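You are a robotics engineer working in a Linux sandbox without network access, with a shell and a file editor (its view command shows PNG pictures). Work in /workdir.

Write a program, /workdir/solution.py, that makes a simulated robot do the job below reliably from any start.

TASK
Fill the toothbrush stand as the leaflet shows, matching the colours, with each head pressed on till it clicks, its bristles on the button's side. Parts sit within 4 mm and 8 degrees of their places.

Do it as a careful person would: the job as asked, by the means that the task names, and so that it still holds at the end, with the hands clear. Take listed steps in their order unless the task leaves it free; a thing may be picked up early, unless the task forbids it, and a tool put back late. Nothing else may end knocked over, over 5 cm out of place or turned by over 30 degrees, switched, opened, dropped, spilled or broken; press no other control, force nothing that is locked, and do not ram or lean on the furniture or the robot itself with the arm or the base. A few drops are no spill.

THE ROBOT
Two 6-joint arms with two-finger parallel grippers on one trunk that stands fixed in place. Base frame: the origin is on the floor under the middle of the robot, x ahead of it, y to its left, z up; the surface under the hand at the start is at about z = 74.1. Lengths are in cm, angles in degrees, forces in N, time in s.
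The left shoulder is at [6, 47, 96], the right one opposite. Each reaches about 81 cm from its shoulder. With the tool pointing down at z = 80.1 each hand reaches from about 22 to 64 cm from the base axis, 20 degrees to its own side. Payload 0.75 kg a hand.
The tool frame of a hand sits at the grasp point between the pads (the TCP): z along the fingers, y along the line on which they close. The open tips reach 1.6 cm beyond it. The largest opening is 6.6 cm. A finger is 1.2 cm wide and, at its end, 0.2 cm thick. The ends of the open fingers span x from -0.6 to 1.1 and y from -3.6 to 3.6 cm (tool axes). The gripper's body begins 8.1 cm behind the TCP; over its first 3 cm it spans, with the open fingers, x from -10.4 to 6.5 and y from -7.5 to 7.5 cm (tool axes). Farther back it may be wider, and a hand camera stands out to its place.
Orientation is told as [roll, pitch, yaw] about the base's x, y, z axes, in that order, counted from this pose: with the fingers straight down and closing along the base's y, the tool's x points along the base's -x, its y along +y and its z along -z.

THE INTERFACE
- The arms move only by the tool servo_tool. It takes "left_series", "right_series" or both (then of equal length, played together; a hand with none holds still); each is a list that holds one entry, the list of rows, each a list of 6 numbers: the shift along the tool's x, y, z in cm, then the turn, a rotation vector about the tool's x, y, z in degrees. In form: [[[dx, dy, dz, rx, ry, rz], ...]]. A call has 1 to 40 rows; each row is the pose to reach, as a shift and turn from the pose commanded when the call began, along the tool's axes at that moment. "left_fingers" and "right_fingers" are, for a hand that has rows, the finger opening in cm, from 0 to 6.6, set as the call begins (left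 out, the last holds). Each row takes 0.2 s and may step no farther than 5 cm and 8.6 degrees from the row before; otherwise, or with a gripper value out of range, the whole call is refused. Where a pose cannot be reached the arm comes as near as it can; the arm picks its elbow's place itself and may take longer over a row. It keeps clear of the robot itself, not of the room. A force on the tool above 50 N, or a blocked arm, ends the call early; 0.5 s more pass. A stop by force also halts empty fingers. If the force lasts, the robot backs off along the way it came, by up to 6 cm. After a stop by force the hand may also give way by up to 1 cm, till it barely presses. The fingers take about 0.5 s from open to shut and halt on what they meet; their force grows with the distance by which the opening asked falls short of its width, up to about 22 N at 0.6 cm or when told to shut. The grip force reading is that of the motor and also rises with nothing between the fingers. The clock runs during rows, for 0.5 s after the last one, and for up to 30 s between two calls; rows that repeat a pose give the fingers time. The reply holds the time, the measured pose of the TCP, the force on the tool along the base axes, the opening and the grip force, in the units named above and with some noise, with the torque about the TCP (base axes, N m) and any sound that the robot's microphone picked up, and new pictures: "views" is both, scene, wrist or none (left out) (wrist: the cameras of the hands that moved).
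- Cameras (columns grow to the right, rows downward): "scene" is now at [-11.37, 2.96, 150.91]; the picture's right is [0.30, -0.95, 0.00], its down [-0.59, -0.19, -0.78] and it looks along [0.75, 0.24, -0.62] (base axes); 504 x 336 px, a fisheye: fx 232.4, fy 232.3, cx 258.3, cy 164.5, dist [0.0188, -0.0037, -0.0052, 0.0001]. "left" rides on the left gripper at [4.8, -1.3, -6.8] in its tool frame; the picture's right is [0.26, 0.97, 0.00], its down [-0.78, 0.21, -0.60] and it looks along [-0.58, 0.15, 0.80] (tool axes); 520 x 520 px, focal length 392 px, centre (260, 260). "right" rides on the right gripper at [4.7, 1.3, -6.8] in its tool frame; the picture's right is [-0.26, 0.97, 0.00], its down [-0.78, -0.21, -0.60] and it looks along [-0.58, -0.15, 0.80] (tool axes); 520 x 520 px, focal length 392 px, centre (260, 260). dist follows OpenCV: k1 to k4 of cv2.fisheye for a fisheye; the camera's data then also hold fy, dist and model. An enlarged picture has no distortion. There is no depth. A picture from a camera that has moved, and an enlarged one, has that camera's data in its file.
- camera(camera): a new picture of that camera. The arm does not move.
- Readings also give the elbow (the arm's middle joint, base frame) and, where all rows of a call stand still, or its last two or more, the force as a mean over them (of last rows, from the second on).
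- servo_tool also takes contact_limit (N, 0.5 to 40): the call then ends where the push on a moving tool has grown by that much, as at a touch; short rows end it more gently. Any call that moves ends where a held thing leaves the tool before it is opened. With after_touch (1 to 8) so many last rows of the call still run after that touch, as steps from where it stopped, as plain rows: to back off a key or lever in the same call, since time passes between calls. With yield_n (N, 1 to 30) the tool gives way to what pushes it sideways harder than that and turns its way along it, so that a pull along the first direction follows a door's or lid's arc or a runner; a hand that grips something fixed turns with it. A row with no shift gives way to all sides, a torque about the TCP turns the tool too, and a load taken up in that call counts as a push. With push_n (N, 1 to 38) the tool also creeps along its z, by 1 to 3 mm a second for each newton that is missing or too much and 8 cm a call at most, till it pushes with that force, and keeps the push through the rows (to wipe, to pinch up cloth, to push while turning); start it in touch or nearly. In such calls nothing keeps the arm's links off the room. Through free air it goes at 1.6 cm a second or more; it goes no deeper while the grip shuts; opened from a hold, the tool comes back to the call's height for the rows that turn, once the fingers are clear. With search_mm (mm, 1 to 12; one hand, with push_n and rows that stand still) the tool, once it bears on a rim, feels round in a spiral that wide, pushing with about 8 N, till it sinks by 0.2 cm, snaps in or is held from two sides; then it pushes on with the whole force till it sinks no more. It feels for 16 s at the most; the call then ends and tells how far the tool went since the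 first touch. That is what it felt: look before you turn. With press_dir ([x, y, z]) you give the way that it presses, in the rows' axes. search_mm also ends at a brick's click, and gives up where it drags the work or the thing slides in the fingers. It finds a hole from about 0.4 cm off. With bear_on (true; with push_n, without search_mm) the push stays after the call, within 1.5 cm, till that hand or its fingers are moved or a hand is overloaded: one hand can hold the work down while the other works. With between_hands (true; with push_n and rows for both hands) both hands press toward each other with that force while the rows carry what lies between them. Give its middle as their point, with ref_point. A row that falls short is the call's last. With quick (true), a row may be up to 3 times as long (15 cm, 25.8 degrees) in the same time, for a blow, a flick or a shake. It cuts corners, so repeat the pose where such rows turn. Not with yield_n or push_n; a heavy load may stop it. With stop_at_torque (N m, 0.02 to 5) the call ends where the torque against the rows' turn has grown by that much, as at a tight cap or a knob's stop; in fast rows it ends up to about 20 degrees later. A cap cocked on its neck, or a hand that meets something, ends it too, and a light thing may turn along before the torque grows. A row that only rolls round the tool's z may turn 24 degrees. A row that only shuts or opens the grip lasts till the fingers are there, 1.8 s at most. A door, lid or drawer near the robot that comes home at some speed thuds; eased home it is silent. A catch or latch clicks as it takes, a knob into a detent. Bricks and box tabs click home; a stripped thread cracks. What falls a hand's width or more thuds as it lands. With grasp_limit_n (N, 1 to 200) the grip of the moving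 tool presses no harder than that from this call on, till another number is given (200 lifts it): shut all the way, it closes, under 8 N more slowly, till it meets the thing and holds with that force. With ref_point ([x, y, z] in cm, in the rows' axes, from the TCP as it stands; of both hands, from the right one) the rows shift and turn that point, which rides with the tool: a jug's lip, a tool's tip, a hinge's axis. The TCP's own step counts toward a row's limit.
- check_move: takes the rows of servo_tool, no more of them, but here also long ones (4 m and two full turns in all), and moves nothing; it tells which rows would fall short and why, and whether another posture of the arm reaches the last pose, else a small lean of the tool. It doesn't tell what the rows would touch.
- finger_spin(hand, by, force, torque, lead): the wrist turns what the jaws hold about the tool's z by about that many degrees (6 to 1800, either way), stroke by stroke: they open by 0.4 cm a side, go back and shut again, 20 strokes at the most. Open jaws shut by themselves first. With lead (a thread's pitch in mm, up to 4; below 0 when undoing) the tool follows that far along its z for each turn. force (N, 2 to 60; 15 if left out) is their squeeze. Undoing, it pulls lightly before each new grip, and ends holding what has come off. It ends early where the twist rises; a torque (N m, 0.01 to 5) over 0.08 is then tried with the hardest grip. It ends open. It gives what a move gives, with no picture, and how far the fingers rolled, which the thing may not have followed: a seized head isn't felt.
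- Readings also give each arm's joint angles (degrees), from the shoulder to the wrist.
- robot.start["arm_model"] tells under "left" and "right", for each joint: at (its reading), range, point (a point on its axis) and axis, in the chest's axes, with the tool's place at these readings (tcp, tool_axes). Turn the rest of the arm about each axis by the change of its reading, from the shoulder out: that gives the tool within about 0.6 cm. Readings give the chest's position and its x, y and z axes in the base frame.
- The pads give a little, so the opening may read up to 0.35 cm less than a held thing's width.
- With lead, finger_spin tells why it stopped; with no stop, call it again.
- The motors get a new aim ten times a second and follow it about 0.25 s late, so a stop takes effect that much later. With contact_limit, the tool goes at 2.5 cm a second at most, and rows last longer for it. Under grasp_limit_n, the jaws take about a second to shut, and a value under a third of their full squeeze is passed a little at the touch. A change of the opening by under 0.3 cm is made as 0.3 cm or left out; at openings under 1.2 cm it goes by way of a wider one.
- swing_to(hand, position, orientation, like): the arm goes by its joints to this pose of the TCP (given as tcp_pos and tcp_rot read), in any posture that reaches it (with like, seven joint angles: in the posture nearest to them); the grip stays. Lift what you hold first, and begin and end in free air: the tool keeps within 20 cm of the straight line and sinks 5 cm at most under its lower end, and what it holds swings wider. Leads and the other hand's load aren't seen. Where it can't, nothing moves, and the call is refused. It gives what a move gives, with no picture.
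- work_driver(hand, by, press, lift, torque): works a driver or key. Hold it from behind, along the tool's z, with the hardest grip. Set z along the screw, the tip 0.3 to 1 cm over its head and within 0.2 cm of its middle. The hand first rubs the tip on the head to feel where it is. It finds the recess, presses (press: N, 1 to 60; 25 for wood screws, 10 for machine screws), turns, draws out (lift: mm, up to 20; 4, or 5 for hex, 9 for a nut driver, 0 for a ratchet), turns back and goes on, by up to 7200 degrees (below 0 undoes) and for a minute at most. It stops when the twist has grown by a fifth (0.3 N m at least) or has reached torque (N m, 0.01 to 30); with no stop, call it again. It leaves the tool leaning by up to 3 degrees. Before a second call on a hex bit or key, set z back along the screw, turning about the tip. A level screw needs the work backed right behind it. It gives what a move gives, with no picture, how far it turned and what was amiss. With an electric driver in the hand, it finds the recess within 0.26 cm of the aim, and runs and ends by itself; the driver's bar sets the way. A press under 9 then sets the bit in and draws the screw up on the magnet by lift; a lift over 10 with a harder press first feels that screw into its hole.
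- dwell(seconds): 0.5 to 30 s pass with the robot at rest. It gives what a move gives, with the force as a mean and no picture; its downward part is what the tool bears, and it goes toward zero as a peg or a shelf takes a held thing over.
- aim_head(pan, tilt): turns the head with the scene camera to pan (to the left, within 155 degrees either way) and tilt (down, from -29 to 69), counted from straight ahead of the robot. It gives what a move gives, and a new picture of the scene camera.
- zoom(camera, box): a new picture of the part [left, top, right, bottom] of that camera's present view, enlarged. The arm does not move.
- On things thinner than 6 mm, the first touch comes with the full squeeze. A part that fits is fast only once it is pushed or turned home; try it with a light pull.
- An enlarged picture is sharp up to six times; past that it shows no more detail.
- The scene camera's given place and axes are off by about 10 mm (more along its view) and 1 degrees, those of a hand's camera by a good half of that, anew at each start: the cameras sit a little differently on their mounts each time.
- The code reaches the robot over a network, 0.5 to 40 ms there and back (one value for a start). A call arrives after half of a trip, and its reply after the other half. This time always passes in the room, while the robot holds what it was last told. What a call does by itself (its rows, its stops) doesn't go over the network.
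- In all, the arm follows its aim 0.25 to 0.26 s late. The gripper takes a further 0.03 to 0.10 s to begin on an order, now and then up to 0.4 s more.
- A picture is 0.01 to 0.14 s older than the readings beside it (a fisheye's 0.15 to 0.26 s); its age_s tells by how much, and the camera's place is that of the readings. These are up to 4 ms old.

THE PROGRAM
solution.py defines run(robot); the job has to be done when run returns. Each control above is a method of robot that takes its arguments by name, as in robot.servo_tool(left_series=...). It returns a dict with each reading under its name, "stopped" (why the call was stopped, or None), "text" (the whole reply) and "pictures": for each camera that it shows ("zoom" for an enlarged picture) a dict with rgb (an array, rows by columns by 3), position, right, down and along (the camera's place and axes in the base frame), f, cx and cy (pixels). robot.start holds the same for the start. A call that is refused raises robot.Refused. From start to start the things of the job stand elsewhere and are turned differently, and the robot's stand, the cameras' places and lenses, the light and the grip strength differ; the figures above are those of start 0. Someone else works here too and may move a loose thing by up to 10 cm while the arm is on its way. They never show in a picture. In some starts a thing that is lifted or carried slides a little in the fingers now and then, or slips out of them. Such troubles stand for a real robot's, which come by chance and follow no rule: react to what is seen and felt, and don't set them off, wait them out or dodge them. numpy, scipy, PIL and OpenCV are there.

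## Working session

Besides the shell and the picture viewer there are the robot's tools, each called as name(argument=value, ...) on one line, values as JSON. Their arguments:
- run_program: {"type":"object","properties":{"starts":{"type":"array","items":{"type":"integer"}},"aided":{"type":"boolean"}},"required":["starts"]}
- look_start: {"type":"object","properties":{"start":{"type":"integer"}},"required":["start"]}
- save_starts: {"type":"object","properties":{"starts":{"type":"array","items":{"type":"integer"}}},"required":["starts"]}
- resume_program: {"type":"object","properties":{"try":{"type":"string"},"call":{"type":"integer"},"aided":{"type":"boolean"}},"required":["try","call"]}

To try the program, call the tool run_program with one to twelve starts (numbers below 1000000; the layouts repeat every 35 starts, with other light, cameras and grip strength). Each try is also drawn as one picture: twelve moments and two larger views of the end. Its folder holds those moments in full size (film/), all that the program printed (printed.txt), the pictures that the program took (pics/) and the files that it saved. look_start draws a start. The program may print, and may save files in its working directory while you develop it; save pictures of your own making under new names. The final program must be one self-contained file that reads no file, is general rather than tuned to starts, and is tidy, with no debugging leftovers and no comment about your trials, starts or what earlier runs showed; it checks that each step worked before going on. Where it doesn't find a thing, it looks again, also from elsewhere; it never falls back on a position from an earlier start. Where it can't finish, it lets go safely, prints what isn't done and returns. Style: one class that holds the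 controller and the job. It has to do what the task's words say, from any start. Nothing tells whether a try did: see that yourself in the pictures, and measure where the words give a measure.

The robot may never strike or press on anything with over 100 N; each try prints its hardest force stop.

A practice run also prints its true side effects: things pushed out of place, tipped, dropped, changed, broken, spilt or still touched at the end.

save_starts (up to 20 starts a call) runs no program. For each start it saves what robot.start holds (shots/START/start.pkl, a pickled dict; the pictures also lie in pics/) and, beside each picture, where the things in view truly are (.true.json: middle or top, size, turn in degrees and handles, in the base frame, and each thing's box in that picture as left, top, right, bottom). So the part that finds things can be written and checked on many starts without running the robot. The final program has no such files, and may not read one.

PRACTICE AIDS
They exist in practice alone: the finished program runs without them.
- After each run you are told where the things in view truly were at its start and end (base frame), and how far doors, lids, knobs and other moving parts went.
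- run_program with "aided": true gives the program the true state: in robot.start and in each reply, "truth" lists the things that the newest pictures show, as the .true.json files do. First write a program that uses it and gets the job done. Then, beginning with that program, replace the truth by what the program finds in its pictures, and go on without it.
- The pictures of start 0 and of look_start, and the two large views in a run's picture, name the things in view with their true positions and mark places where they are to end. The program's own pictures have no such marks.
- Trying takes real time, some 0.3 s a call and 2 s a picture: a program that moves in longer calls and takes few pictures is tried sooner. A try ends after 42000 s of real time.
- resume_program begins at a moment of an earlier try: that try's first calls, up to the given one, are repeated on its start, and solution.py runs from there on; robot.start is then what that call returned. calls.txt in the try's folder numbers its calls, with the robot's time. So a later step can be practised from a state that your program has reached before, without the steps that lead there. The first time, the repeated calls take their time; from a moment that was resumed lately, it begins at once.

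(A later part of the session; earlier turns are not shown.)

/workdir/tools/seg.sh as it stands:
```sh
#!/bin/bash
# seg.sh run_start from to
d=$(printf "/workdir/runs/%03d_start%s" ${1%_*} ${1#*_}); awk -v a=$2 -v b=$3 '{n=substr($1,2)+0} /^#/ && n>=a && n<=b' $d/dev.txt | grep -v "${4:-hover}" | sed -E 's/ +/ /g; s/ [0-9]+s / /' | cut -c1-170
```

```bash
cd /workdir; tools/seg.sh 23_80 770 900 "xxxx" | head -70
```

```text
#770 lower [0.09 0.01 0.06] [ 0.1 0.5 -0.1] [-0.9, -1.1, 3.1]
#775 measure blue ring 3 d [ 0.03 -0.01 0.03 0.33 0.15 0.15] e0.80 c0.93 s0.8
#775 SITS blue ring True [ 0.03 -0.01 0.03 0.33 0.15 0.15]
#788 CARRY yellow ring right cost 1.8 grip h2.0 tilt 45 from [ 39.5 -19.07 75.35] tilt 3.0 yaw -0
#792 measure yellow ring 3 d [ 0.03 0.03 -0.05 2.05 -0.33 -0.06] e0.53 c0.83 s3.0
#793 creep [0.16 0.04 0.02 0.24 0.36 0.16] [1.3, 0.4, 2.3]
#796 measure yellow ring 3 d [-0.01 0.01 -0. 0.66 -0.47 -0.5 ] e0.62 c0.90 s3.0
#797 creep [-0.11 0.1 -0.06 0.04 0.05 0.1 ] [0.5, -0.1, 1.0]
#798 width 1.74 12 9.9
#799 lift [ 0.13 -0.3 1.92] [2.7, 1.1, -2.6]
#800 lift [ 0.14 -0.41 3.05] [1.7, 1.1, -1.8]
#803 measure yellow ring 3 d [ 0.03 -0.04 0.02 0.05 -0.06 -0.02] e0.62 c0.93 s2.4
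#803 put 3 [ 42.89 -12.9 87.67] tilt 0.2 yaw -109
#808 measure yellow ring 3 d [ 0. 0.02 -0.03 -1.55 -1.33 0.82] e0.51 c0.96 s1.3
#808 measure yellow handle 3 d [ 0. -0.03 -0.01 0.03 -0.02 0.28] e0.59 c0.96 s1.8
#809 hover [ 0.22 -0.09 3.58] [-0.5 0.2 -0.1] [0.0, 0.1, 1.2]
#810 hover [ 0.04 -0. 3.42] [-0.4 0.1 -0.4] [0.3, 0.5, 2.5]
#813 measure yellow ring 3 d [ 0.01 -0.02 -0.02 -0.49 -0.34 0.05] e0.60 c0.98 s1.3
#813 measure yellow handle 3 d [-0.02 -0. -0. -0.03 -0.02 -0.31] e0.60 c0.96 s1.7
#814 lower [ 0.04 -0.09 2.48] [-1. -0.1 -0.4] [-0.1, 0.8, 1.6]
#815 lower [-0.07 0.09 1.67] [-0.9 0.1 0.3] [1.1, 0.8, 0.9]
#816 lower [-0.02 -0.07 0.62] [-1. 0. 0.1] [0.3, 0.0, 0.3]
#817 lower [0.08 0.06 0.1 ] [-0.9 0.2 0.3] [-0.7, 0.7, 4.3]
#822 measure yellow ring 3 NONE [-0.03 -0.03 0.04 -0.02 0.26 0.19] e0.25 c0.92 s0.5
#822 SITS yellow ring False None
#822 TROUBLE RuntimeError: the yellow ring does not sit right
#847 detect 7 views: yellow ring MISSING
#858 detect 11 views: yellow ring MISSING
#868 detect 15 views: yellow ring MISSING
#895 detect 9 views: yellow ring MISSING
```

```bash
cd /workdir; export OMP_NUM_THREADS=1 OPENBLAS_NUM_THREADS=1; python3 tools/rv.py 23_80 775 813 822; cat src/e_look.py | sed -n 1,219p
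```

```text
    # ------------------------------------------------------------------------ looking

    def photo(self, arm=None, box=None):
        """A picture of an arm's camera, or of the scene camera, with its calibrated pose."""
        name = arm.name if arm else 'scene'
        reply = self.call('camera', camera=name) if box is None else self.call('zoom', camera=name, box=list(map(float, box)))
        source = name if box is None else 'zoom'
        picture = reply['pictures'][source]
        view = Record(rgb=np.array(picture['rgb'], np.uint8), f=picture['f'], told=camera_pose(picture), arm=arm, source=source,
                      centre=np.array([picture['cx'], picture['cy']]) - 0.5, joints=self.joints(arm) if arm else None,
                      robot=TRUNK + [s for a in self.arms for s in self.arm_solids(a, camera=a is not arm)])
        return self.develop(view)

    def develop(self, view):
        view.pose = self.view_pose(view)
        view.colours = blur(view.rgb, 0.6) / self.white.get(view.source, 1)
        return view

    def view_pose(self, view):
        if view.arm:
            return self.correction(view.arm, view.joints) @ view.told @ view.arm.mount
        return view.told @ self.scene_mount

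    def zoom_box(self, arm, points):
        """The square in a camera's picture that takes in the points, or None if they are out of view."""
        lens = arm.lens if arm else self.lens
        pose = self.tool(arm) @ arm.camera @ arm.mount if arm else camera_pose(lens) @ self.scene_mount
        seen = apply(inv(pose), points)
        flat = seen[:, :2] / np.maximum(seen[:, 2:], 0.1)
        if lens.get('model') == 'fisheye':
            flat = cv2.fisheye.distortPoints(flat[None], np.eye(3), np.array(lens['dist'], float))[0]
        pixels, frame = flat * lens['f'] + (lens['cx'], lens['cy']), np.array(np.shape(lens['rgb'])[1::-1])
        low, high = np.clip(pixels.min(0), 0, frame), np.clip(pixels.max(0), 0, frame)
        if (high - low).min() < 2:
            return None
        half = np.clip((high - low).max(), frame.max() / 6, frame.min() - 1) / 2
        middle = np.clip((low + high) / 2, half + 0.1, frame - half - 0.1)
        return np.r_[middle - half, middle + half]

    def panorama(self):
        """A sharp picture of the whole table, pieced together from enlargements of the scene camera."""
        middle, side = np.array([self.lens['cx'], self.lens['cy'] - 10]), np.shape(self.lens['rgb'])[1] / 6
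        wide = self.photo(box=np.r_[middle - (1.8 * side, side), middle + (1.8 * side, side)])
        view = Record(**{**vars(wide), 'f': 1250.0, 'centre': np.array([920.0, 500.0])})
        frame = (1840, 880)

        def spread(tile, image):
            scale = view.f / tile.f
            return cv2.warpAffine(image.astype(np.float32), np.c_[scale * np.eye(2), view.centre - scale * tile.centre], frame)

        rough = spread(wide, wide.rgb)
        total, weights = rough * 1e-3, np.full(frame[::-1], 1e-3, np.float32)
        for place in grid((-1.3, -0.44, 0.44, 1.3), (-0.43, 0.43)):
            tile = self.photo(box=np.r_[middle + (place - 0.5) * side, middle + (place + 0.5) * side])
            rows, columns = (ramp(np.minimum(np.arange(n), np.arange(n)[::-1]), 2, 25) for n in tile.rgb.shape[:2])
            weight, image = spread(tile, np.outer(rows, columns)), spread(tile, tile.rgb)
            usable = (weight > 0.5) & (rough[..., 1] > 30) & (np.maximum(rough, image).max(2) < 235)
            gain = rough[usable].sum() / image[usable].sum() if usable.any() else 1
            total += image * (gain * weight[..., None])
            weights += weight
        view.rgb = np.clip(total / weights[..., None] + 0.5, 0, 255).astype(np.uint8)
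        return self.develop(view)

    def viewpoints(self, arm, point, distances, count=2500):
        """Clear postures in which the hand's camera shows the point above its fingers."""
        def draw(low, high):
            return self.random.uniform(low, high, count)

        cameras = (shift(point) @ turn(Z, draw(-180, 180)) @ turn(Y, draw(125, 178)) @ shift(0, 0, -draw(*distances))
                   @ turn(Z, draw(20, 160)) @ turn(X, -17))
        joints = self.joints_for(arm, cameras @ inv(arm.camera @ arm.mount))
        joints = joints[joint_room(joints) > 6]
        return joints[self.clearance(arm, joints, hand_balls(WIDEST), self.obstacles(arm), 2.5) > 2]

    def find_stand(self):
        """Folds the arms out of the view and finds the stand with the scene camera."""
        for arm in self.arms:
            joints = self.joints(arm)
            arm.rest = np.array([-15.0, -28, 112, 0, 75, 0])
            self.sweep(arm, [np.array([joints[0], -25, 100, 0, 100, joints[5]]), arm.rest], WIDEST)
            self.anchor(arm)
        for pan, tilt in ((0, 52), (15, 48), (-15, 48)):
            self.lens = self.call('aim_head', pan=pan, tilt=tilt)['pictures']['scene']
            self.call('dwell', seconds=0.5)
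            view = self.panorama()
            _, self.stand, self.size = match_stand(view, TABLE_HEIGHT + MAT_THICKNESS + STAND_HEIGHT)
            if self.sight_stand(view, 18):
                return view
        raise RuntimeError('the stand is not to be seen')

    def against_stand(self, pose):
        pose = inv(self.stand) @ pose
        pose[:3, 3] /= self.size
        return pose

    def sight_stand(self, view, reach):
        view.sight = sight_holes(view, self.against_stand(view.pose), reach)
        return view.sight is not None

    def calibrate(self, scene):
        """Finds the arms' joint offsets, the cameras' mounts and the stand's pose and size from many views."""
        stand, size, views = self.stand, self.size, [scene]
        arm_prior = [2, 2, 2, 3, 3, 3] + [0.2, 0.2, 0.2, 0.4, 0.4, 0.01] + [0.6, 0.6, 0.9, 0.4, 0.4, 0.4]
        prior = np.array([2, 2, 2, 3, 0.04] + [1, 1, 1.5, 1, 1, 1] + arm_prior * 2)

        def misfit(x):
            values = x * prior
            self.stand, self.size = stand @ shift(values[:3]) @ turn(Z, values[3]), size * (1 + values[4])
            self.scene_mount = twist(values[5:11])
            for each, (offsets, base, mount) in zip(self.arms, values[11:].reshape(2, 3, 6)):
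                each.offsets, each.base, each.mount = offsets, each.shoulder @ twist(base), twist(mount)
            return np.concatenate([x] + [v.sight.weight @ untwist(inv(v.sight.pose) @ self.against_stand(self.view_pose(v)))
                                         for v in views])

        self.unknown = placed([solid(grid((-80, 80), (-90, 90), (-20, 16))), solid(grid((9, 80), (-45, 45), (-20, 30)))], stand)
        estimate = np.zeros(len(prior))
        for arm in self.arms:
            options = self.viewpoints(arm, stand[:3, 3], (24, 38), 12000)
            options = options[(np.abs(options[:, [3, 5]]).max(1) < 95) & (options[:, 4] < 100)]
            weight, seen = np.array([2, 1.5, 1.5, 0.7, 1, 0.7]), 0
            for _ in range(3):
                tour = [options[self.random.integers(len(options))]]
                while len(tour) < 11 - seen:
                    tour.append(options[norm((options[:, None] - tour) * weight, axis=2).min(1).argmax()])
                while tour:
                    self.travel(arm, tour.pop(norm(tour - self.joints(arm), axis=1).argmin()))
                    view = self.photo(arm)
                    if self.sight_stand(view, 75 if seen < 3 else 36):
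                        views.append(view)
                        seen += 1
                        estimate = least_squares(misfit, estimate, max_nfev=3).x
                        misfit(estimate)
                if seen >= 9:
                    break
            else:
                raise RuntimeError(f'the {arm.name} camera does not make out the stand')
            aside = np.array([27, stand[Y, 3] / 3 - 44 * arm.sign, 109])
            toward = stand[:3, 3] - aside
            arm.rest = self.joints_for(arm, shift(aside) @ turn(Z, np.degrees(np.arctan2(toward[Y], toward[X]))) @ turn(Y, 140))
            self.park(arm)
        misfit(least_squares(misfit, estimate, loss='soft_l1', f_scale=3, max_nfev=12).x)
        self.balance_white(views)
        return [self.develop(view) for view in views]

    def balance_white(self, views):
        """Takes the colour cast of each hand's camera, and that of enlarged pictures, from the grey mat."""
        mat = self.on_stand(grid((-8.5, -10), range(-12, 13), [-STAND_HEIGHT]))
        for source in {view.source for view in views}:
            places = [(v, project(v, mat, self.view_pose(v))) for v in views if v.source == source]
            rgb = np.vstack([sample(blur(v.rgb, 2), pixels)[in_frame(v, pixels, 0)] for v, pixels in places]) + 1
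            self.white[source] = np.float32(np.median(rgb / rgb.mean(1, keepdims=True), 0) / MAT_COLOUR)

    def on_stand(self, points):
        """Where points lie that are given against the stand of unit size."""
        return apply(self.stand, self.size * np.asarray(points, float))

    def find_furniture(self, scene, views):
        """Enters the stand, the mat, the table and the leaflet as things to keep clear of."""
        xs, ys = np.arange(-25, 15, 0.1), np.arange(-44, 44, 0.1)
        rgb = sample(scene.colours, project(scene, self.on_stand(grid(xs, ys, [-STAND_HEIGHT]))).reshape(len(xs), len(ys), 2))
        change = np.log((blur(rgb, 1) + 5) / (np.median(rgb[np.abs(xs + 9) < 1][:, np.abs(ys) < 15], (0, 1)) + 5))
        mat = (change.mean(2) < 0.45) & (np.ptp(change, axis=2) < 0.16)
        front, back = xs[list(middle_run(mat[:, np.abs(np.abs(ys) - 23) < 8].mean(1) > 0.3, np.searchsorted(xs, -9)))]
        right, left = ys[list(middle_run((mat[(xs > front) & (xs < back)].mean(0) > 0.2) | (np.abs(ys) < 25), len(ys) // 2))]
        self.mat = np.array([[front, right], [max(back, STAND_X[1]), left]])
        self.mat_top = self.stand[Z, 3] - self.size * STAND_HEIGHT
        self.table_top = self.mat_top - self.size * MAT_THICKNESS
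        corners = grid(np.add(STAND_X, (1.5, -1.5)), np.add(STAND_Y, (1.5, -1.5)), (-STAND_HEIGHT, 0))
        self.screens = [solid(*self.on_stand(corners + 1.5 * turn(Z, np.arange(0, 360, 30))[:, None, :3, 0])), self.find_leaflet(views)]
        self.ground = [solid(self.on_stand(grid(*self.mat.T, (-5, -STAND_HEIGHT)))),
                       solid(grid((0, 150), (-120, 120), (50, self.table_top)))]

    def find_leaflet(self, views):
        """A solid for the leaflet on its board: the steep plane behind the stand that bears the most print."""
        points = apply(inv(self.stand), feature_points(views))
        points = points[(np.abs(points - (28, 0, 16)) < (22, 55, 18)).all(1)]
        best = np.zeros(len(points), bool)
        for a, b, c in self.random.choice(points, (300, 3)) if len(points) else ():
            normal = unit(np.cross(b - a, c - a))
            close = np.abs((points - a) @ normal) < 0.25
            if abs(normal[X]) > 0.5 and close.sum() > best.sum():
                best = close
        if best.sum() < 40:
            return placed([solid(grid((14, 40), (-18, 18), (-5, 28)))], self.stand)[0]
        points = points[best]
        normal = np.linalg.svd(points - points.mean(0), full_matrices=False)[2][2]
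        along = unit(np.cross(UP, normal))
        upward = np.cross(normal, along)
        places = np.sort((points - points.mean(0)) @ along)
        first, last = middle_run(np.r_[places[4:] - places[:-4] < 3], len(places) // 2)
        heights = np.array([-5, max(np.percentile(points[:, Z], 99) + 3, 24)]) - points[:, Z].mean()
        face = points.mean(0) + grid((places[first] - 1.5, places[last + 4] + 1.5), heights / upward[Z]) @ [along, upward]
        return placed([solid(face, face * (1, 1, 0) + (3, 0, -5))], self.stand)[0]

    def survey(self, views, spots, count):
        """More pictures from each hand, chosen to show the spots that the views so far show least."""
        solids, taken = self.screens + self.part_solids(), []

        def shown(view, blockers):
            eye = view.pose[:3, 3]
            return (in_frame(view, project(view, spots), 25) & ~hidden(blockers, eye, spots, 0)) * ramp(norm(spots - eye, axis=1), 75, 35)

        seen = sum(shown(view, view.robot + solids) for view in views)
        fingers = [s for side, finger in zip((-1, 1), FINGERS) for s in placed(finger, shift(0, side * WIDEST / 2, 0))]
        for arm in self.arms:
            for _ in range(count):
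                need = 0.45 ** seen * (1.2 - ramp(arm.sign * spots[:, Y], -10, 10))
                options = np.vstack([self.viewpoints(arm, spot, (30, 46), 500)[:8]
                                     for spot in self.random.choice(spots, 25, p=need / need.sum())])
                gains = [shown(Record(pose=tool @ arm.camera, f=arm.lens['f'], centre=(arm.lens['cx'], arm.lens['cy']),
                                      rgb=arm.lens['rgb']), placed(fingers, tool) + solids) for tool in self.true(arm, options)]
                if gains:
                    best = np.argmax(np.array(gains) @ need)
                    self.travel(arm, options[best], WIDEST)
                    taken.append(self.photo(arm))
                    seen = seen + gains[best]
            self.park(arm)
        return taken
```

View /tmp/a.png

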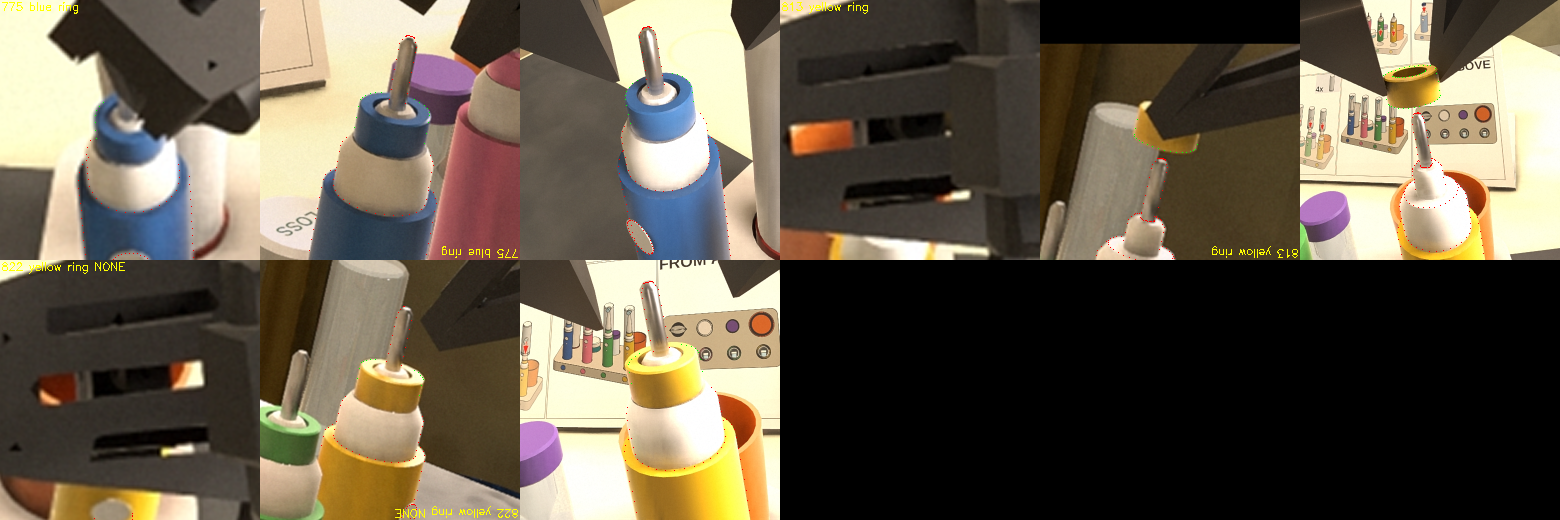

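```bash
cd /workdir; cat src/c_vision.py | sed -n 1,175p; grep -n "def hidden" -A22 src/a_geometry.py; grep -n "def gap" -A16 src/a_geometry.py
```

```text
# ---------------------------------------------------------------------------- pictures

def camera_pose(picture):
    axes = np.array([picture['right'], picture['down'], picture['along']]).T
    return twist(np.r_[picture['position'], Rotation.from_matrix(axes).as_rotvec(degrees=True)])


def project(view, points, pose=None):
    pose = view.pose if pose is None else pose
    seen = (points - pose[:3, 3]) @ pose[:3, :3]
    return seen[..., :2] / np.maximum(seen[..., 2:], 0.01) * view.f + view.centre


def rays(view, pixels):
    flat = (np.asarray(pixels, float) - view.centre) / view.f
    return flat @ view.pose[:3, :2].T + view.pose[:3, 2]


def at_height(view, pixels, height):
    ray = rays(view, pixels)
    return view.pose[:3, 3] + ray * (height - view.pose[Z, 3]) / np.minimum(ray[..., 2:], -0.01)


def in_frame(view, pixels, border):
    return ((pixels > border) & (pixels < np.array(view.rgb.shape[1::-1]) - 1 - border)).all(-1)


def sample(image, pixels):
    """The image's values at pixel places given as an array of at least two dimensions."""
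    places = pixels.reshape(-1, pixels.shape[-2], 2).astype(np.float32)
    values = cv2.remap(image, places, None, cv2.INTER_LINEAR, borderMode=cv2.BORDER_REPLICATE)
    return values.reshape(pixels.shape[:-1] + image.shape[2:])


def blur(image, sigma):
    return cv2.GaussianBlur(image.astype(np.float32), (0, 0), sigma)


def match_stand(view, height):
    """The likeness, pose and size of the best match for the stand with its top at that height."""
    step = 0.4
    xs, ys = np.arange(15, 85, step), np.arange(-55, 55, step)
    level = project(view, grid(xs, ys, [height])).reshape(len(xs), len(ys), 2)
    image = sample(np.log(blur(view.rgb.mean(2), 2) + 20), level)
    span = np.arange(-42, 43) * step
    around, best = grid(span, span, [0]), (-1,)
    for yaw, size in itertools.product(np.arange(-40, 41, 2.0), np.arange(0.85, 1.16, 0.03)):
        local = apply(turn(Z, -yaw), around)[:, :2] / size
        outside = (np.abs(local - (np.mean(STAND_X), 0)) - (np.ptp(STAND_X) / 2, STAND_Y[1])).max(1)
        hole = (norm(local[:, None] - HOLES[:, :2], axis=2) < HOLES[:, 2]).any(1)
        pattern = np.where(outside < 0, 1 - 0.8 * hole, 0)
        pattern = np.where(outside < 1, pattern - pattern[outside < 1].mean(), 0)
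        match = cv2.filter2D(image, -1, (pattern / np.abs(pattern).sum()).reshape(len(span), -1))
        i, j = np.unravel_index(match.argmax(), match.shape)
        if match[i, j] > best[0]:
            best = match[i, j], shift(xs[i], ys[j], height) @ turn(Z, yaw), size
    return best


def sight_holes(view, pose, reach):
    """The camera's pose against the stand of unit size, from the rims of its holes.

    The search begins within reach pixels of the given pose.  Gives the pose and a matrix that
    weighs departures from it, or None where too little of the rims is seen.
    """
    rims, grey = hole_rims(), view.rgb.mean(2)
    soft, moves, best = np.log(blur(grey, 1.5) + 20), grid(*[np.arange(-reach, reach + 1, 3)] * 2)[:, None], (-1,)
    for roll, closer in itertools.product(np.linspace(-1, 1, 5) * reach / 12, np.linspace(-1, 1, 3) * reach / 50):
        guess = pose @ twist([0, 0, closer, 0, 0, roll])
        outer, inner = (sample(soft, project(view, hole_rims(g)[::2], guess) + moves) for g in (0.5, -0.5))
        score = np.clip(outer - inner, -0.3, 0.3).mean(1)
        if score.max() > best[0]:
            best = score.max(), guess, moves[score.argmax()]
    _, pose, move = best
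    wanted = project(view, rims, pose) + move
    pose = pose @ twist(least_squares(
        lambda x: np.r_[0.05 * (project(view, rims, pose @ twist(x)) - wanted).ravel(), x[:3]], np.zeros(6)).x)
    light, rows = blur((grey / 255) ** 2.2, 0.6), np.arange(len(rims))
    for width in (8, 5, 3, 2):
        pixels = project(view, rims, pose)
        loops = pixels.reshape(len(HOLES), -1, 2)
        normal = unit((np.roll(loops, 1, 1) - np.roll(loops, -1, 1)).reshape(-1, 2)[:, ::-1] * (1, -1))
        steps = np.arange(-width - 1, width + 1.1, 0.5)
        line = sample(light, pixels[:, None] + steps[:, None] * normal[:, None])
        rise = line[:, 4:] - line[:, :-4]
        k = np.clip(rise.argmax(1), 1, rise.shape[1] - 2)
        before, peak, after = (rise[rows, k + i] for i in (-1, 0, 1))
        offset = steps[k + 2] + np.clip((before - after) / (before - 2 * peak + after - 1e-9), -2, 2) / 4
        edge = pixels + normal * offset[:, None]
        good = (peak > 0.12 * line[rows, k + 4]) & in_frame(view, edge, 3)
        if good.sum() < 100:
            return None
        fit = least_squares(lambda x: ((project(view, rims, pose @ twist(x)) - edge) * normal).sum(1)[good] + x[6],
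                            np.zeros(7), loss='cauchy', f_scale=width / 6)
        pose = pose @ twist(fit.x)
    if (np.abs(fit.fun) < 0.6).sum() < 130:
        return None
    spread = 0.04 * inv(fit.jac.T @ fit.jac)[:6, :6] + np.diag([0.02] * 3 + [0.03] * 3) ** 2
    return Record(pose=pose, weight=np.linalg.cholesky(inv(spread)).T)


# Hue, its half-range and the saturation from which a colour counts.
HUES = {'red': (3, 14, 0.38), 'orange': (22, 11, 0.48), 'yellow': (48, 10, 0.45), 'green': (120, 20, 0.25),
        'teal': (178, 18, 0.24), 'blue': (-141, 12, 0.36), 'purple': (-96, 17, 0.24), 'pink': (-25, 19, 0.22)}


def likeness(rgb, colour):
    """How well white-balanced pixels match a colour, from 0 to 1."""
    red, green, blue = np.moveaxis(rgb, -1, 0)
    value = np.maximum(np.maximum(red, green), blue) + 8
    a, b = (red - (green + blue) / 2) / value, 0.866 * (green - blue) / value
    saturation, cyan, cool = np.hypot(a, b), 0.707 * (b - a), -0.707 * (a + b)
    if colour in HUES:
        hue, spread, least = HUES[colour]
        off = np.abs((np.degrees(np.arctan2(b, a)) - hue + 180) % 360 - 180)
        return ramp(off, 1.9 * spread, spread) * ramp(saturation, 0.55 * least, least)
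    if colour == 'bristle':
        return ramp(cyan, 0.015, 0.045) * ramp(cool, -0.03, 0.08) * ramp(saturation, 0.5, 0.4)
    pale = ramp(saturation, 0.33, 0.22) * ramp(value, 40, 75)
    haze = pale * ramp(cyan, 0, 0.022) * ramp(cool, -0.04, 0.03)
    return haze if colour == 'haze' else (pale + haze) / 2 if colour in ('clear', 'cuff') else pale


def likenesses(rgb, colours):
    """The same for rows of pixels that each have their own colour."""
    match = np.zeros(rgb.shape[:-1])
    for colour in np.unique(colours):
        match[colours == colour] = likeness(rgb[colours == colour], colour)
    return match


def exposed(shape, pose, view, points, blockers):
    """Which points of a part the part itself leaves in sight, and which of these the view shows."""
    eye, world = view.pose[:3, 3], apply(pose, points)
    bare = ~hidden(shape.solids, apply(inv(pose), eye), points, -0.03)
    return bare, bare & in_frame(view, project(view, world), 3) & ~hidden(blockers + view.robot, eye, world, 0.12)


def outline(shape, pose, view, blockers):
    """The contours and colour seams that a part shows in a view, each with the colour on its inner side."""
    edges, axes = shape.edges, pose[:3, :3].T
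    toward = apply(inv(pose), view.pose[:3, 3]) - edges.at
    facing, next_facing = ((normal * toward).sum(1) > 0 for normal in (edges.normal, edges.next_normal))
    contour = (facing != next_facing) & edges.convex
    i = np.flatnonzero(contour | (facing & next_facing & edges.seam))
    bare, shown = exposed(shape, pose, view, edges.at[i], blockers)
    i = i[shown]
    points = apply(pose, edges.at[i])
    pixels = project(view, points)
    tangent = project(view, points + edges.along[i] @ axes) - pixels
    outward = np.where(contour[i, None], edges.normal[i] + edges.next_normal[i], edges.across[i]) @ axes
    normal = unit(tangent[:, ::-1] * (1, -1))
    normal *= np.sign(((project(view, points + 0.05 * outward) - pixels) * normal).sum(1))[:, None]
    return Record(points=points, pixels=pixels, normal=normal, weight=np.minimum(norm(tangent, axis=1) / 3, 1),
                  colour=np.where(facing[i], edges.colour[i], edges.next_colour[i]), share=len(i) / max(bare.sum(), 1))


def edge_marks(view, line, scale, reach):
    """The likeliest edges across an outline within reach: their offsets in cm and their merits."""
    step = max(1.0, 0.04 * scale)
    count = int(reach * scale / step) + 5
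    places = line.pixels[:, None] + np.arange(-count, count + 1)[:, None] * step * line.normal[:, None]
    aside = 1.3 * step * line.normal[:, None, ::-1] * (1, -1)
    left, middle, right = (sample(view.colours, places + k * aside) for k in (-1, 0, 1))
    rgb = (left + middle + right) / 3

    def contrast(change):
        return 1.45 * norm(change - 0.6 * change.mean(-1, keepdims=True), axis=-1)

    light = rgb ** 1.5
    rise = contrast(light[:, 2:] - light[:, :-2])
    before, peak, after = rise[:, :-2], rise[:, 1:-1], rise[:, 2:]
    strength = contrast(np.log((rgb[:, 3:-1] + 15) / (rgb[:, 1:-3] + 15)))
118:def hidden(solids, eye, points, grow):
119-    """Which points the solids, grown by a margin, hide from the eye."""
120-    covered, away = np.zeros(len(points), bool), np.array([s.middle for s in solids]).reshape(-1, 3) - eye
121-    radii = np.array([s.radius + 2 * abs(grow) for s in solids])
122-    in_line = (away @ unit(points - eye).T) ** 2 > ((away ** 2).sum(1) - radii ** 2)[:, None]
123-    for n in np.flatnonzero(in_line.any(1)):
124-        at_eye = (solids[n].planes @ np.r_[eye, 1] - grow)[:, None]
125-        fall = solids[n].planes[:, :3] @ (eye - points[in_line[n]]).T + 1e-9
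126-        covered[in_line[n]] |= np.where(fall > 0, at_eye / fall, 0).max(0) < np.where(fall < 0, at_eye / fall, 1).min(0)
127-    return covered
128-
129-
130-# ---------------------------------------------------------------------------- the arms
131-
132-SHOULDER = np.array([6.0, -47.0, 96.0])
133-UPPER_ARM, FOREARM, HAND = np.array([5.955, 0.0, 30.0]), 30.0, 19.98
134-JOINT_RANGE = np.array([[-100, -70, 20, -165, 8, -168], [125, 68, 160, 165, 122, 168]], float)
135-WIDEST, FINGERTIP, TIP_SPAN = 6.6, 1.6, (-0.6, 1.1)
136-
137-
138-def links(sign, joints):
139-    """Poses of the upper arm, the forearm and the tool, seen from the shoulder."""
140-    q = np.moveaxis(joints, -1, 0)
106:def gap(solids, points, limit):
107-    """How far each point is from the nearest solid, up to its limit."""
108-    limit = np.broadcast_to(limit, points.shape[:-1]).ravel()
109-    flat = points.reshape(-1, 3)
110-    least, square = limit.astype(float), (flat ** 2).sum(1)
111-    for s in solids:
112-        near = np.flatnonzero(square - flat @ (2 * s.middle) + s.middle @ s.middle < (s.radius + limit) ** 2)
113-        if len(near):
114-            least[near] = np.minimum(least[near], (s.planes[:, :3] @ flat[near].T + s.planes[:, 3:]).max(0))
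115-    return least.reshape(points.shape[:-1])
116-
117-
118-def hidden(solids, eye, points, grow):
119-    """Which points the solids, grown by a margin, hide from the eye."""
120-    covered, away = np.zeros(len(points), bool), np.array([s.middle for s in solids]).reshape(-1, 3) - eye
121-    radii = np.array([s.radius + 2 * abs(grow) for s in solids])
122-    in_line = (away @ unit(points - eye).T) ** 2 > ((away ** 2).sum(1) - radii ** 2)[:, None]
```

```bash
cd /workdir; for r in 022 023; do grep -h -B1 "SITS" runs/${r}_start*/dev.txt | grep measure; done | awk '{k=$4; if ($5=="ring"||$5=="handle") k=$5; e=substr($(NF-2),2); c=substr($(NF-1),2); s=substr($NF,2); print k,e,c,s}' | python3 -c "
import sys,numpy as np,collections
D=collections.defaultdict(list)
for l in sys.stdin:
    k,*v=l.split(); D[k].append(list(map(float,v)))
for k,v in D.items():
    v=np.array(v); print(k,len(v),'e',np.percentile(v[:,0],[0,5,50]).round(2),'c',np.percentile(v[:,1],[0,5,50]).round(2),'s',np.percentile(v[:,2],[0,5,50]).round(2))"
```

```text
floss 24 e [0.31 0.41 0.52] c [0.8  0.82 0.98] s [1.   1.14 1.6 ]
mug 23 e [0.44 0.51 0.62] c [0.77 0.81 0.98] s [1.2  1.21 1.9 ]
timer 23 e [0.56 0.68 0.78] c [0.67 0.89 0.97] s [0.9  1.11 1.6 ]
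tube 24 e [0.55 0.59 0.63] c [0.93 0.95 0.97] s [1.4 1.4 1.5]
handle 88 e [0.45 0.53 0.61] c [0.71 0.85 0.96] s [1.5 1.7 2.2]
ring 88 e [0.25 0.5  0.78] c [0.71 0.84 0.98] s [0.5 0.6 0.8]
head 84 e [0.55 0.59 0.64] c [0.78 0.88 0.99] s [1.6 1.9 2.6]
cover 84 e [0.37 0.41 0.51] c [0.5  0.63 0.89] s [1.3 1.7 2.2]
```

```bash
cd /workdir; sed -n 175,282p src/c_vision.py; grep -n "CARRY\|TROUBLE\|detect" runs/023_start87/dev.txt | cut -c1-200
```

```text
    strength = contrast(np.log((rgb[:, 3:-1] + 15) / (rgb[:, 1:-3] + 15)))
    skew = contrast(np.log((left + 15) / (right + 15)))[:, 2:-2]
    match, vivid = likenesses(rgb, line.colour), np.isin(line.colour, list(HUES))[:, None]
    inner, outer = match[:, :-4], match[:, 4:]
    merit = (peak > before) * (peak >= after) * strength ** 2 / (strength ** 2 + 0.05 * strength + 0.04 ** 2 + skew ** 2)
    merit *= np.where(vivid, (0.2 + 0.8 * inner) * (1 - 0.6 * outer), (0.4 + 0.6 * inner) * (1 - 0.15 * outer))
    offset = (np.arange(2 - count, count - 1) + np.clip((before - after) / (before - 2 * peak + after - 1e-6) / 2, -1, 1))
    best = np.argsort(-merit, axis=1)[:, :5]
    return np.take_along_axis(offset, best, 1) * step / scale, np.take_along_axis(merit, best, 1)


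def gather_marks(shape, pose, pivot, views, blockers, reach):
    """The edge marks of all views, with how the outline follows a twist about the pivot and a shift of each view."""
    columns, pivot = [], pose @ pivot
    for n, view in enumerate(views):
        line = outline(shape, pose, view, blockers)
        if len(line.points) < 4:
            continue
        scale = view.f / np.median((line.points - view.pose[:3, 3]) @ view.pose[:3, 2])
        slope = np.c_[line.normal, ((view.centre - line.pixels) / view.f * line.normal).sum(1)] @ view.pose[:3, :3].T
        follow = np.zeros((len(slope), 6 + 2 * len(views)))
        follow[:, :3], follow[:, 6 + 2 * n:8 + 2 * n] = slope @ pivot[:3, :3], line.normal
        follow[:, 3:6] = np.radians(np.cross(line.points - pivot[:3, 3], slope) @ pivot[:3, :3])
        columns.append((follow, *edge_marks(view, line, scale, reach), line.weight,
                        np.full(len(slope), np.hypot(0.6 / scale, 0.035)), [line.share]))
    return joined(columns, 'follow', 'offset', 'merit', 'weight', 'noise', 'share') if columns else None


def colour_match(shape, pose, views, blockers):
    """The share of a part's surface in sight that has the colour it should."""
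    faces, matched, total = shape.faces, 0, 1e-9
    for view in views:
        facing = (unit(apply(inv(pose), view.pose[:3, 3]) - faces.at) * faces.normal).sum(1)
        i = np.flatnonzero(facing > 0.4)
        i = i[::len(i) // 120 + 1]
        i = i[exposed(shape, pose, view, faces.at[i], blockers)[1]]
        if len(i):
            rgb = sample(view.colours, project(view, apply(pose, faces.at[i])))
            weight = faces.area[i] * facing[i] * np.where(np.isin(faces.colour[i], [*HUES, 'bristle']), 4, 1)
            matched, total = matched + weight @ likenesses(rgb, faces.colour[i]), total + weight.sum()
    return matched / total


def fit_part(shape, guess, views, blockers, spread, pivot=None):
    """The pose near the guess in which a part's outline best meets the edges in the views.

    spread tells how far off the guess may be, along and about the axes of the pivot, a pose on the part.
    The result has the pose, how well edges and colours agree (0 to 1), how many whole outlines
    were in sight, and what doubt is left (as spread).
    """
    pivot = shift(UP * shape.height / 2) if pivot is None else pivot
    distances = [norm(view.pose[:3, 3] - guess[:3, 3]) for view in views]
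    spread = np.r_[spread, np.repeat(0.015 + 0.0007 * np.array(distances), 2)]
    lever = max(norm(shape.corners - pivot[:3, 3], axis=1).max() * spread[3:5].max(), shape.radius * spread[5])
    reach = min(2 * np.hypot(spread[:3].max(), np.radians(lever)), 2.2)
    pose, random = guess, np.random.default_rng(0)
    for scope, tries in ((reach, 400), (max(reach / 2.5, 0.25), 40), (0.2, 1)):
        marks = gather_marks(shape, pose, pivot, views, blockers, scope)
        if marks is None:
            return Record(pose=guess, edges=0.0, colours=0.0, seen=0.0, evidence=0.0, doubt=spread[:6])
        so_far = np.r_[untwist(inv(guess @ pivot) @ pose @ pivot), np.zeros(2 * len(views))]

        def agreement(steps, slack):
            misses = marks.offset - (steps @ marks.follow.T)[..., None]
            merit = marks.merit * np.exp(-0.5 * (misses / np.hypot(marks.noise, slack)[:, None]) ** 2)
            return misses, merit, merit.max(2) @ marks.weight - 0.7 * (((steps + so_far) / spread) ** 2).sum(1)

        steps = random.normal(0, spread * min(scope / reach, 1), (tries, len(spread)))
        steps[0] = steps[:, 6:] = 0
        steps = steps[np.argsort(-agreement(steps, scope / 6)[2])[:12]]
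        for slack in scope * np.array([0.2, 0.15, 0.1, 0.07, 0.04, 0, 0]):
            misses, merit, _ = agreement(steps, slack)
            pull = merit ** 3 + 1e-30
            weighted = (0.4 * merit.max(2) * marks.weight / (marks.noise ** 2 + slack ** 2))[:, None] * marks.follow.T
            stiffness = weighted @ marks.follow + np.diag(spread ** -2)
            force = weighted @ ((pull * misses).sum(2) / pull.sum(2))[..., None] - ((steps + so_far) / spread ** 2)[..., None]
            steps = steps + np.linalg.solve(stiffness, force)[..., 0]
        _, merit, score = agreement(steps, 0)
        best = score.argmax()
        pose = pose @ pivot @ twist(steps[best]) @ inv(pivot)
    edges = merit[best].max(1) @ marks.weight / marks.weight.sum()
    return Record(pose=pose, edges=edges, evidence=(edges - 0.25) * marks.weight.sum(), seen=marks.share.sum(),
                  colours=colour_match(shape, pose, views, blockers), doubt=np.sqrt(np.diag(inv(stiffness[best])))[:6])


def middle_run(flags, start):
    """The first and last index of the run of true flags round start."""
    breaks = np.r_[-1, np.flatnonzero(~flags), len(flags)]
    return breaks[breaks < start].max() + 1, breaks[breaks > start].min() - 1


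def feature_points(views):
    """Points in space where distinct features of the views meet."""
    sift, matcher, points = cv2.SIFT_create(600), cv2.BFMatcher(), [np.zeros((0, 3))]
    features = [sift.detectAndCompute(cv2.cvtColor(view.rgb, cv2.COLOR_RGB2GRAY), None) for view in views]
    for (a, (keys_a, traits_a)), (b, (keys_b, traits_b)) in itertools.combinations(zip(views, features), 2):
        base = b.pose[:3, 3] - a.pose[:3, 3]
        if min(len(keys_a), len(keys_b)) < 2 or not 7 < norm(base) < 40:
            continue
        pairs = [m for m, rival in matcher.knnMatch(traits_a, traits_b, k=2) if m.distance < 0.8 * rival.distance]
        if pairs:
            ray_a = unit(rays(a, [keys_a[m.queryIdx].pt for m in pairs]))
            ray_b = unit(rays(b, [keys_b[m.trainIdx].pt for m in pairs]))
            across = np.cross(ray_a, ray_b)
            depth = (np.cross(base, ray_b) * across).sum(1) / ((across ** 2).sum(1) + 1e-9)
            good = (np.abs(unit(across) @ base) < 0.12) & (norm(across, axis=1) > 0.15) & (depth > 10)
            points.append((a.pose[:3, 3] + depth[:, None] * ray_a)[good])
    return np.vstack(points)
4:#78 176s detect 31 views: 
5:#78 176s CARRY floss right cost 0.4 grip h4.5 tilt 23 from [ 30.17 -13.23  73.57] tilt 0.7 yaw -10
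27:#126 267s CARRY mug right cost 0.5 grip h6.3 tilt 23 from [ 65.84 -41.67  73.53] tilt 0.5 yaw 5
46:#171 328s CARRY tube left cost 1.7 grip h4.9 tilt 38 from [56.92 26.4  74.3 ] tilt 0.1 yaw 116
69:#250 489s detect 9 views: timer [36.96 16.62 74.85] tilt 89.4 yaw 152
70:#250 489s CARRY head left cost 0.2 grip h3.0 tilt 15 from [41.07 14.94 74.3 ] tilt 0.2 yaw -6
85:#290 567s CARRY head left cost 0.1 grip h3.1 tilt 23 from [40.52  9.6  74.32] tilt 0.2 yaw -6
101:#331 646s CARRY green ring left cost 0.5 grip h2.0 tilt 23 from [38.13  6.03 74.37] tilt 1.8 yaw -4
117:#372 723s CARRY yellow ring right cost 0.5 grip h2.0 tilt 15 from [ 39.05 -11.58  74.43] tilt 1.5 yaw -1
132:#412 798s CARRY green handle right cost 1.0 grip h10.3 tilt 23 from [ 51.05 -25.95  74.38] tilt 0.2 yaw -7
143:#428 857s TROUBLE RuntimeError: the right arm stopped early (stopped in row 5 (right hand): the held thing left the tool; the commanded pose is now the measured one)
144:#455 913s detect 7 views: green handle [ 50.75 -25.66  74.28] tilt 0.5 yaw -5
145:#455 913s CARRY green handle right cost 1.4 grip h10.4 tilt 25 from [ 50.75 -25.66  74.28] tilt 0.5 yaw -5
160:#497 1003s CARRY head left cost 0.1 grip h3.1 tilt 23 from [49.16 21.16 74.37] tilt 0.2 yaw 9
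175:#537 1082s CARRY head left cost 0.3 grip h3.1 tilt 23 from [38.8   4.08 74.39] tilt 0.3 yaw -7
191:#605 1224s detect 9 views: timer [37.02 16.53 74.89] tilt 89.2 yaw 101
193:#632 1282s detect 9 views: timer [36.99 16.65 74.84] tilt 89.5 yaw -102
```

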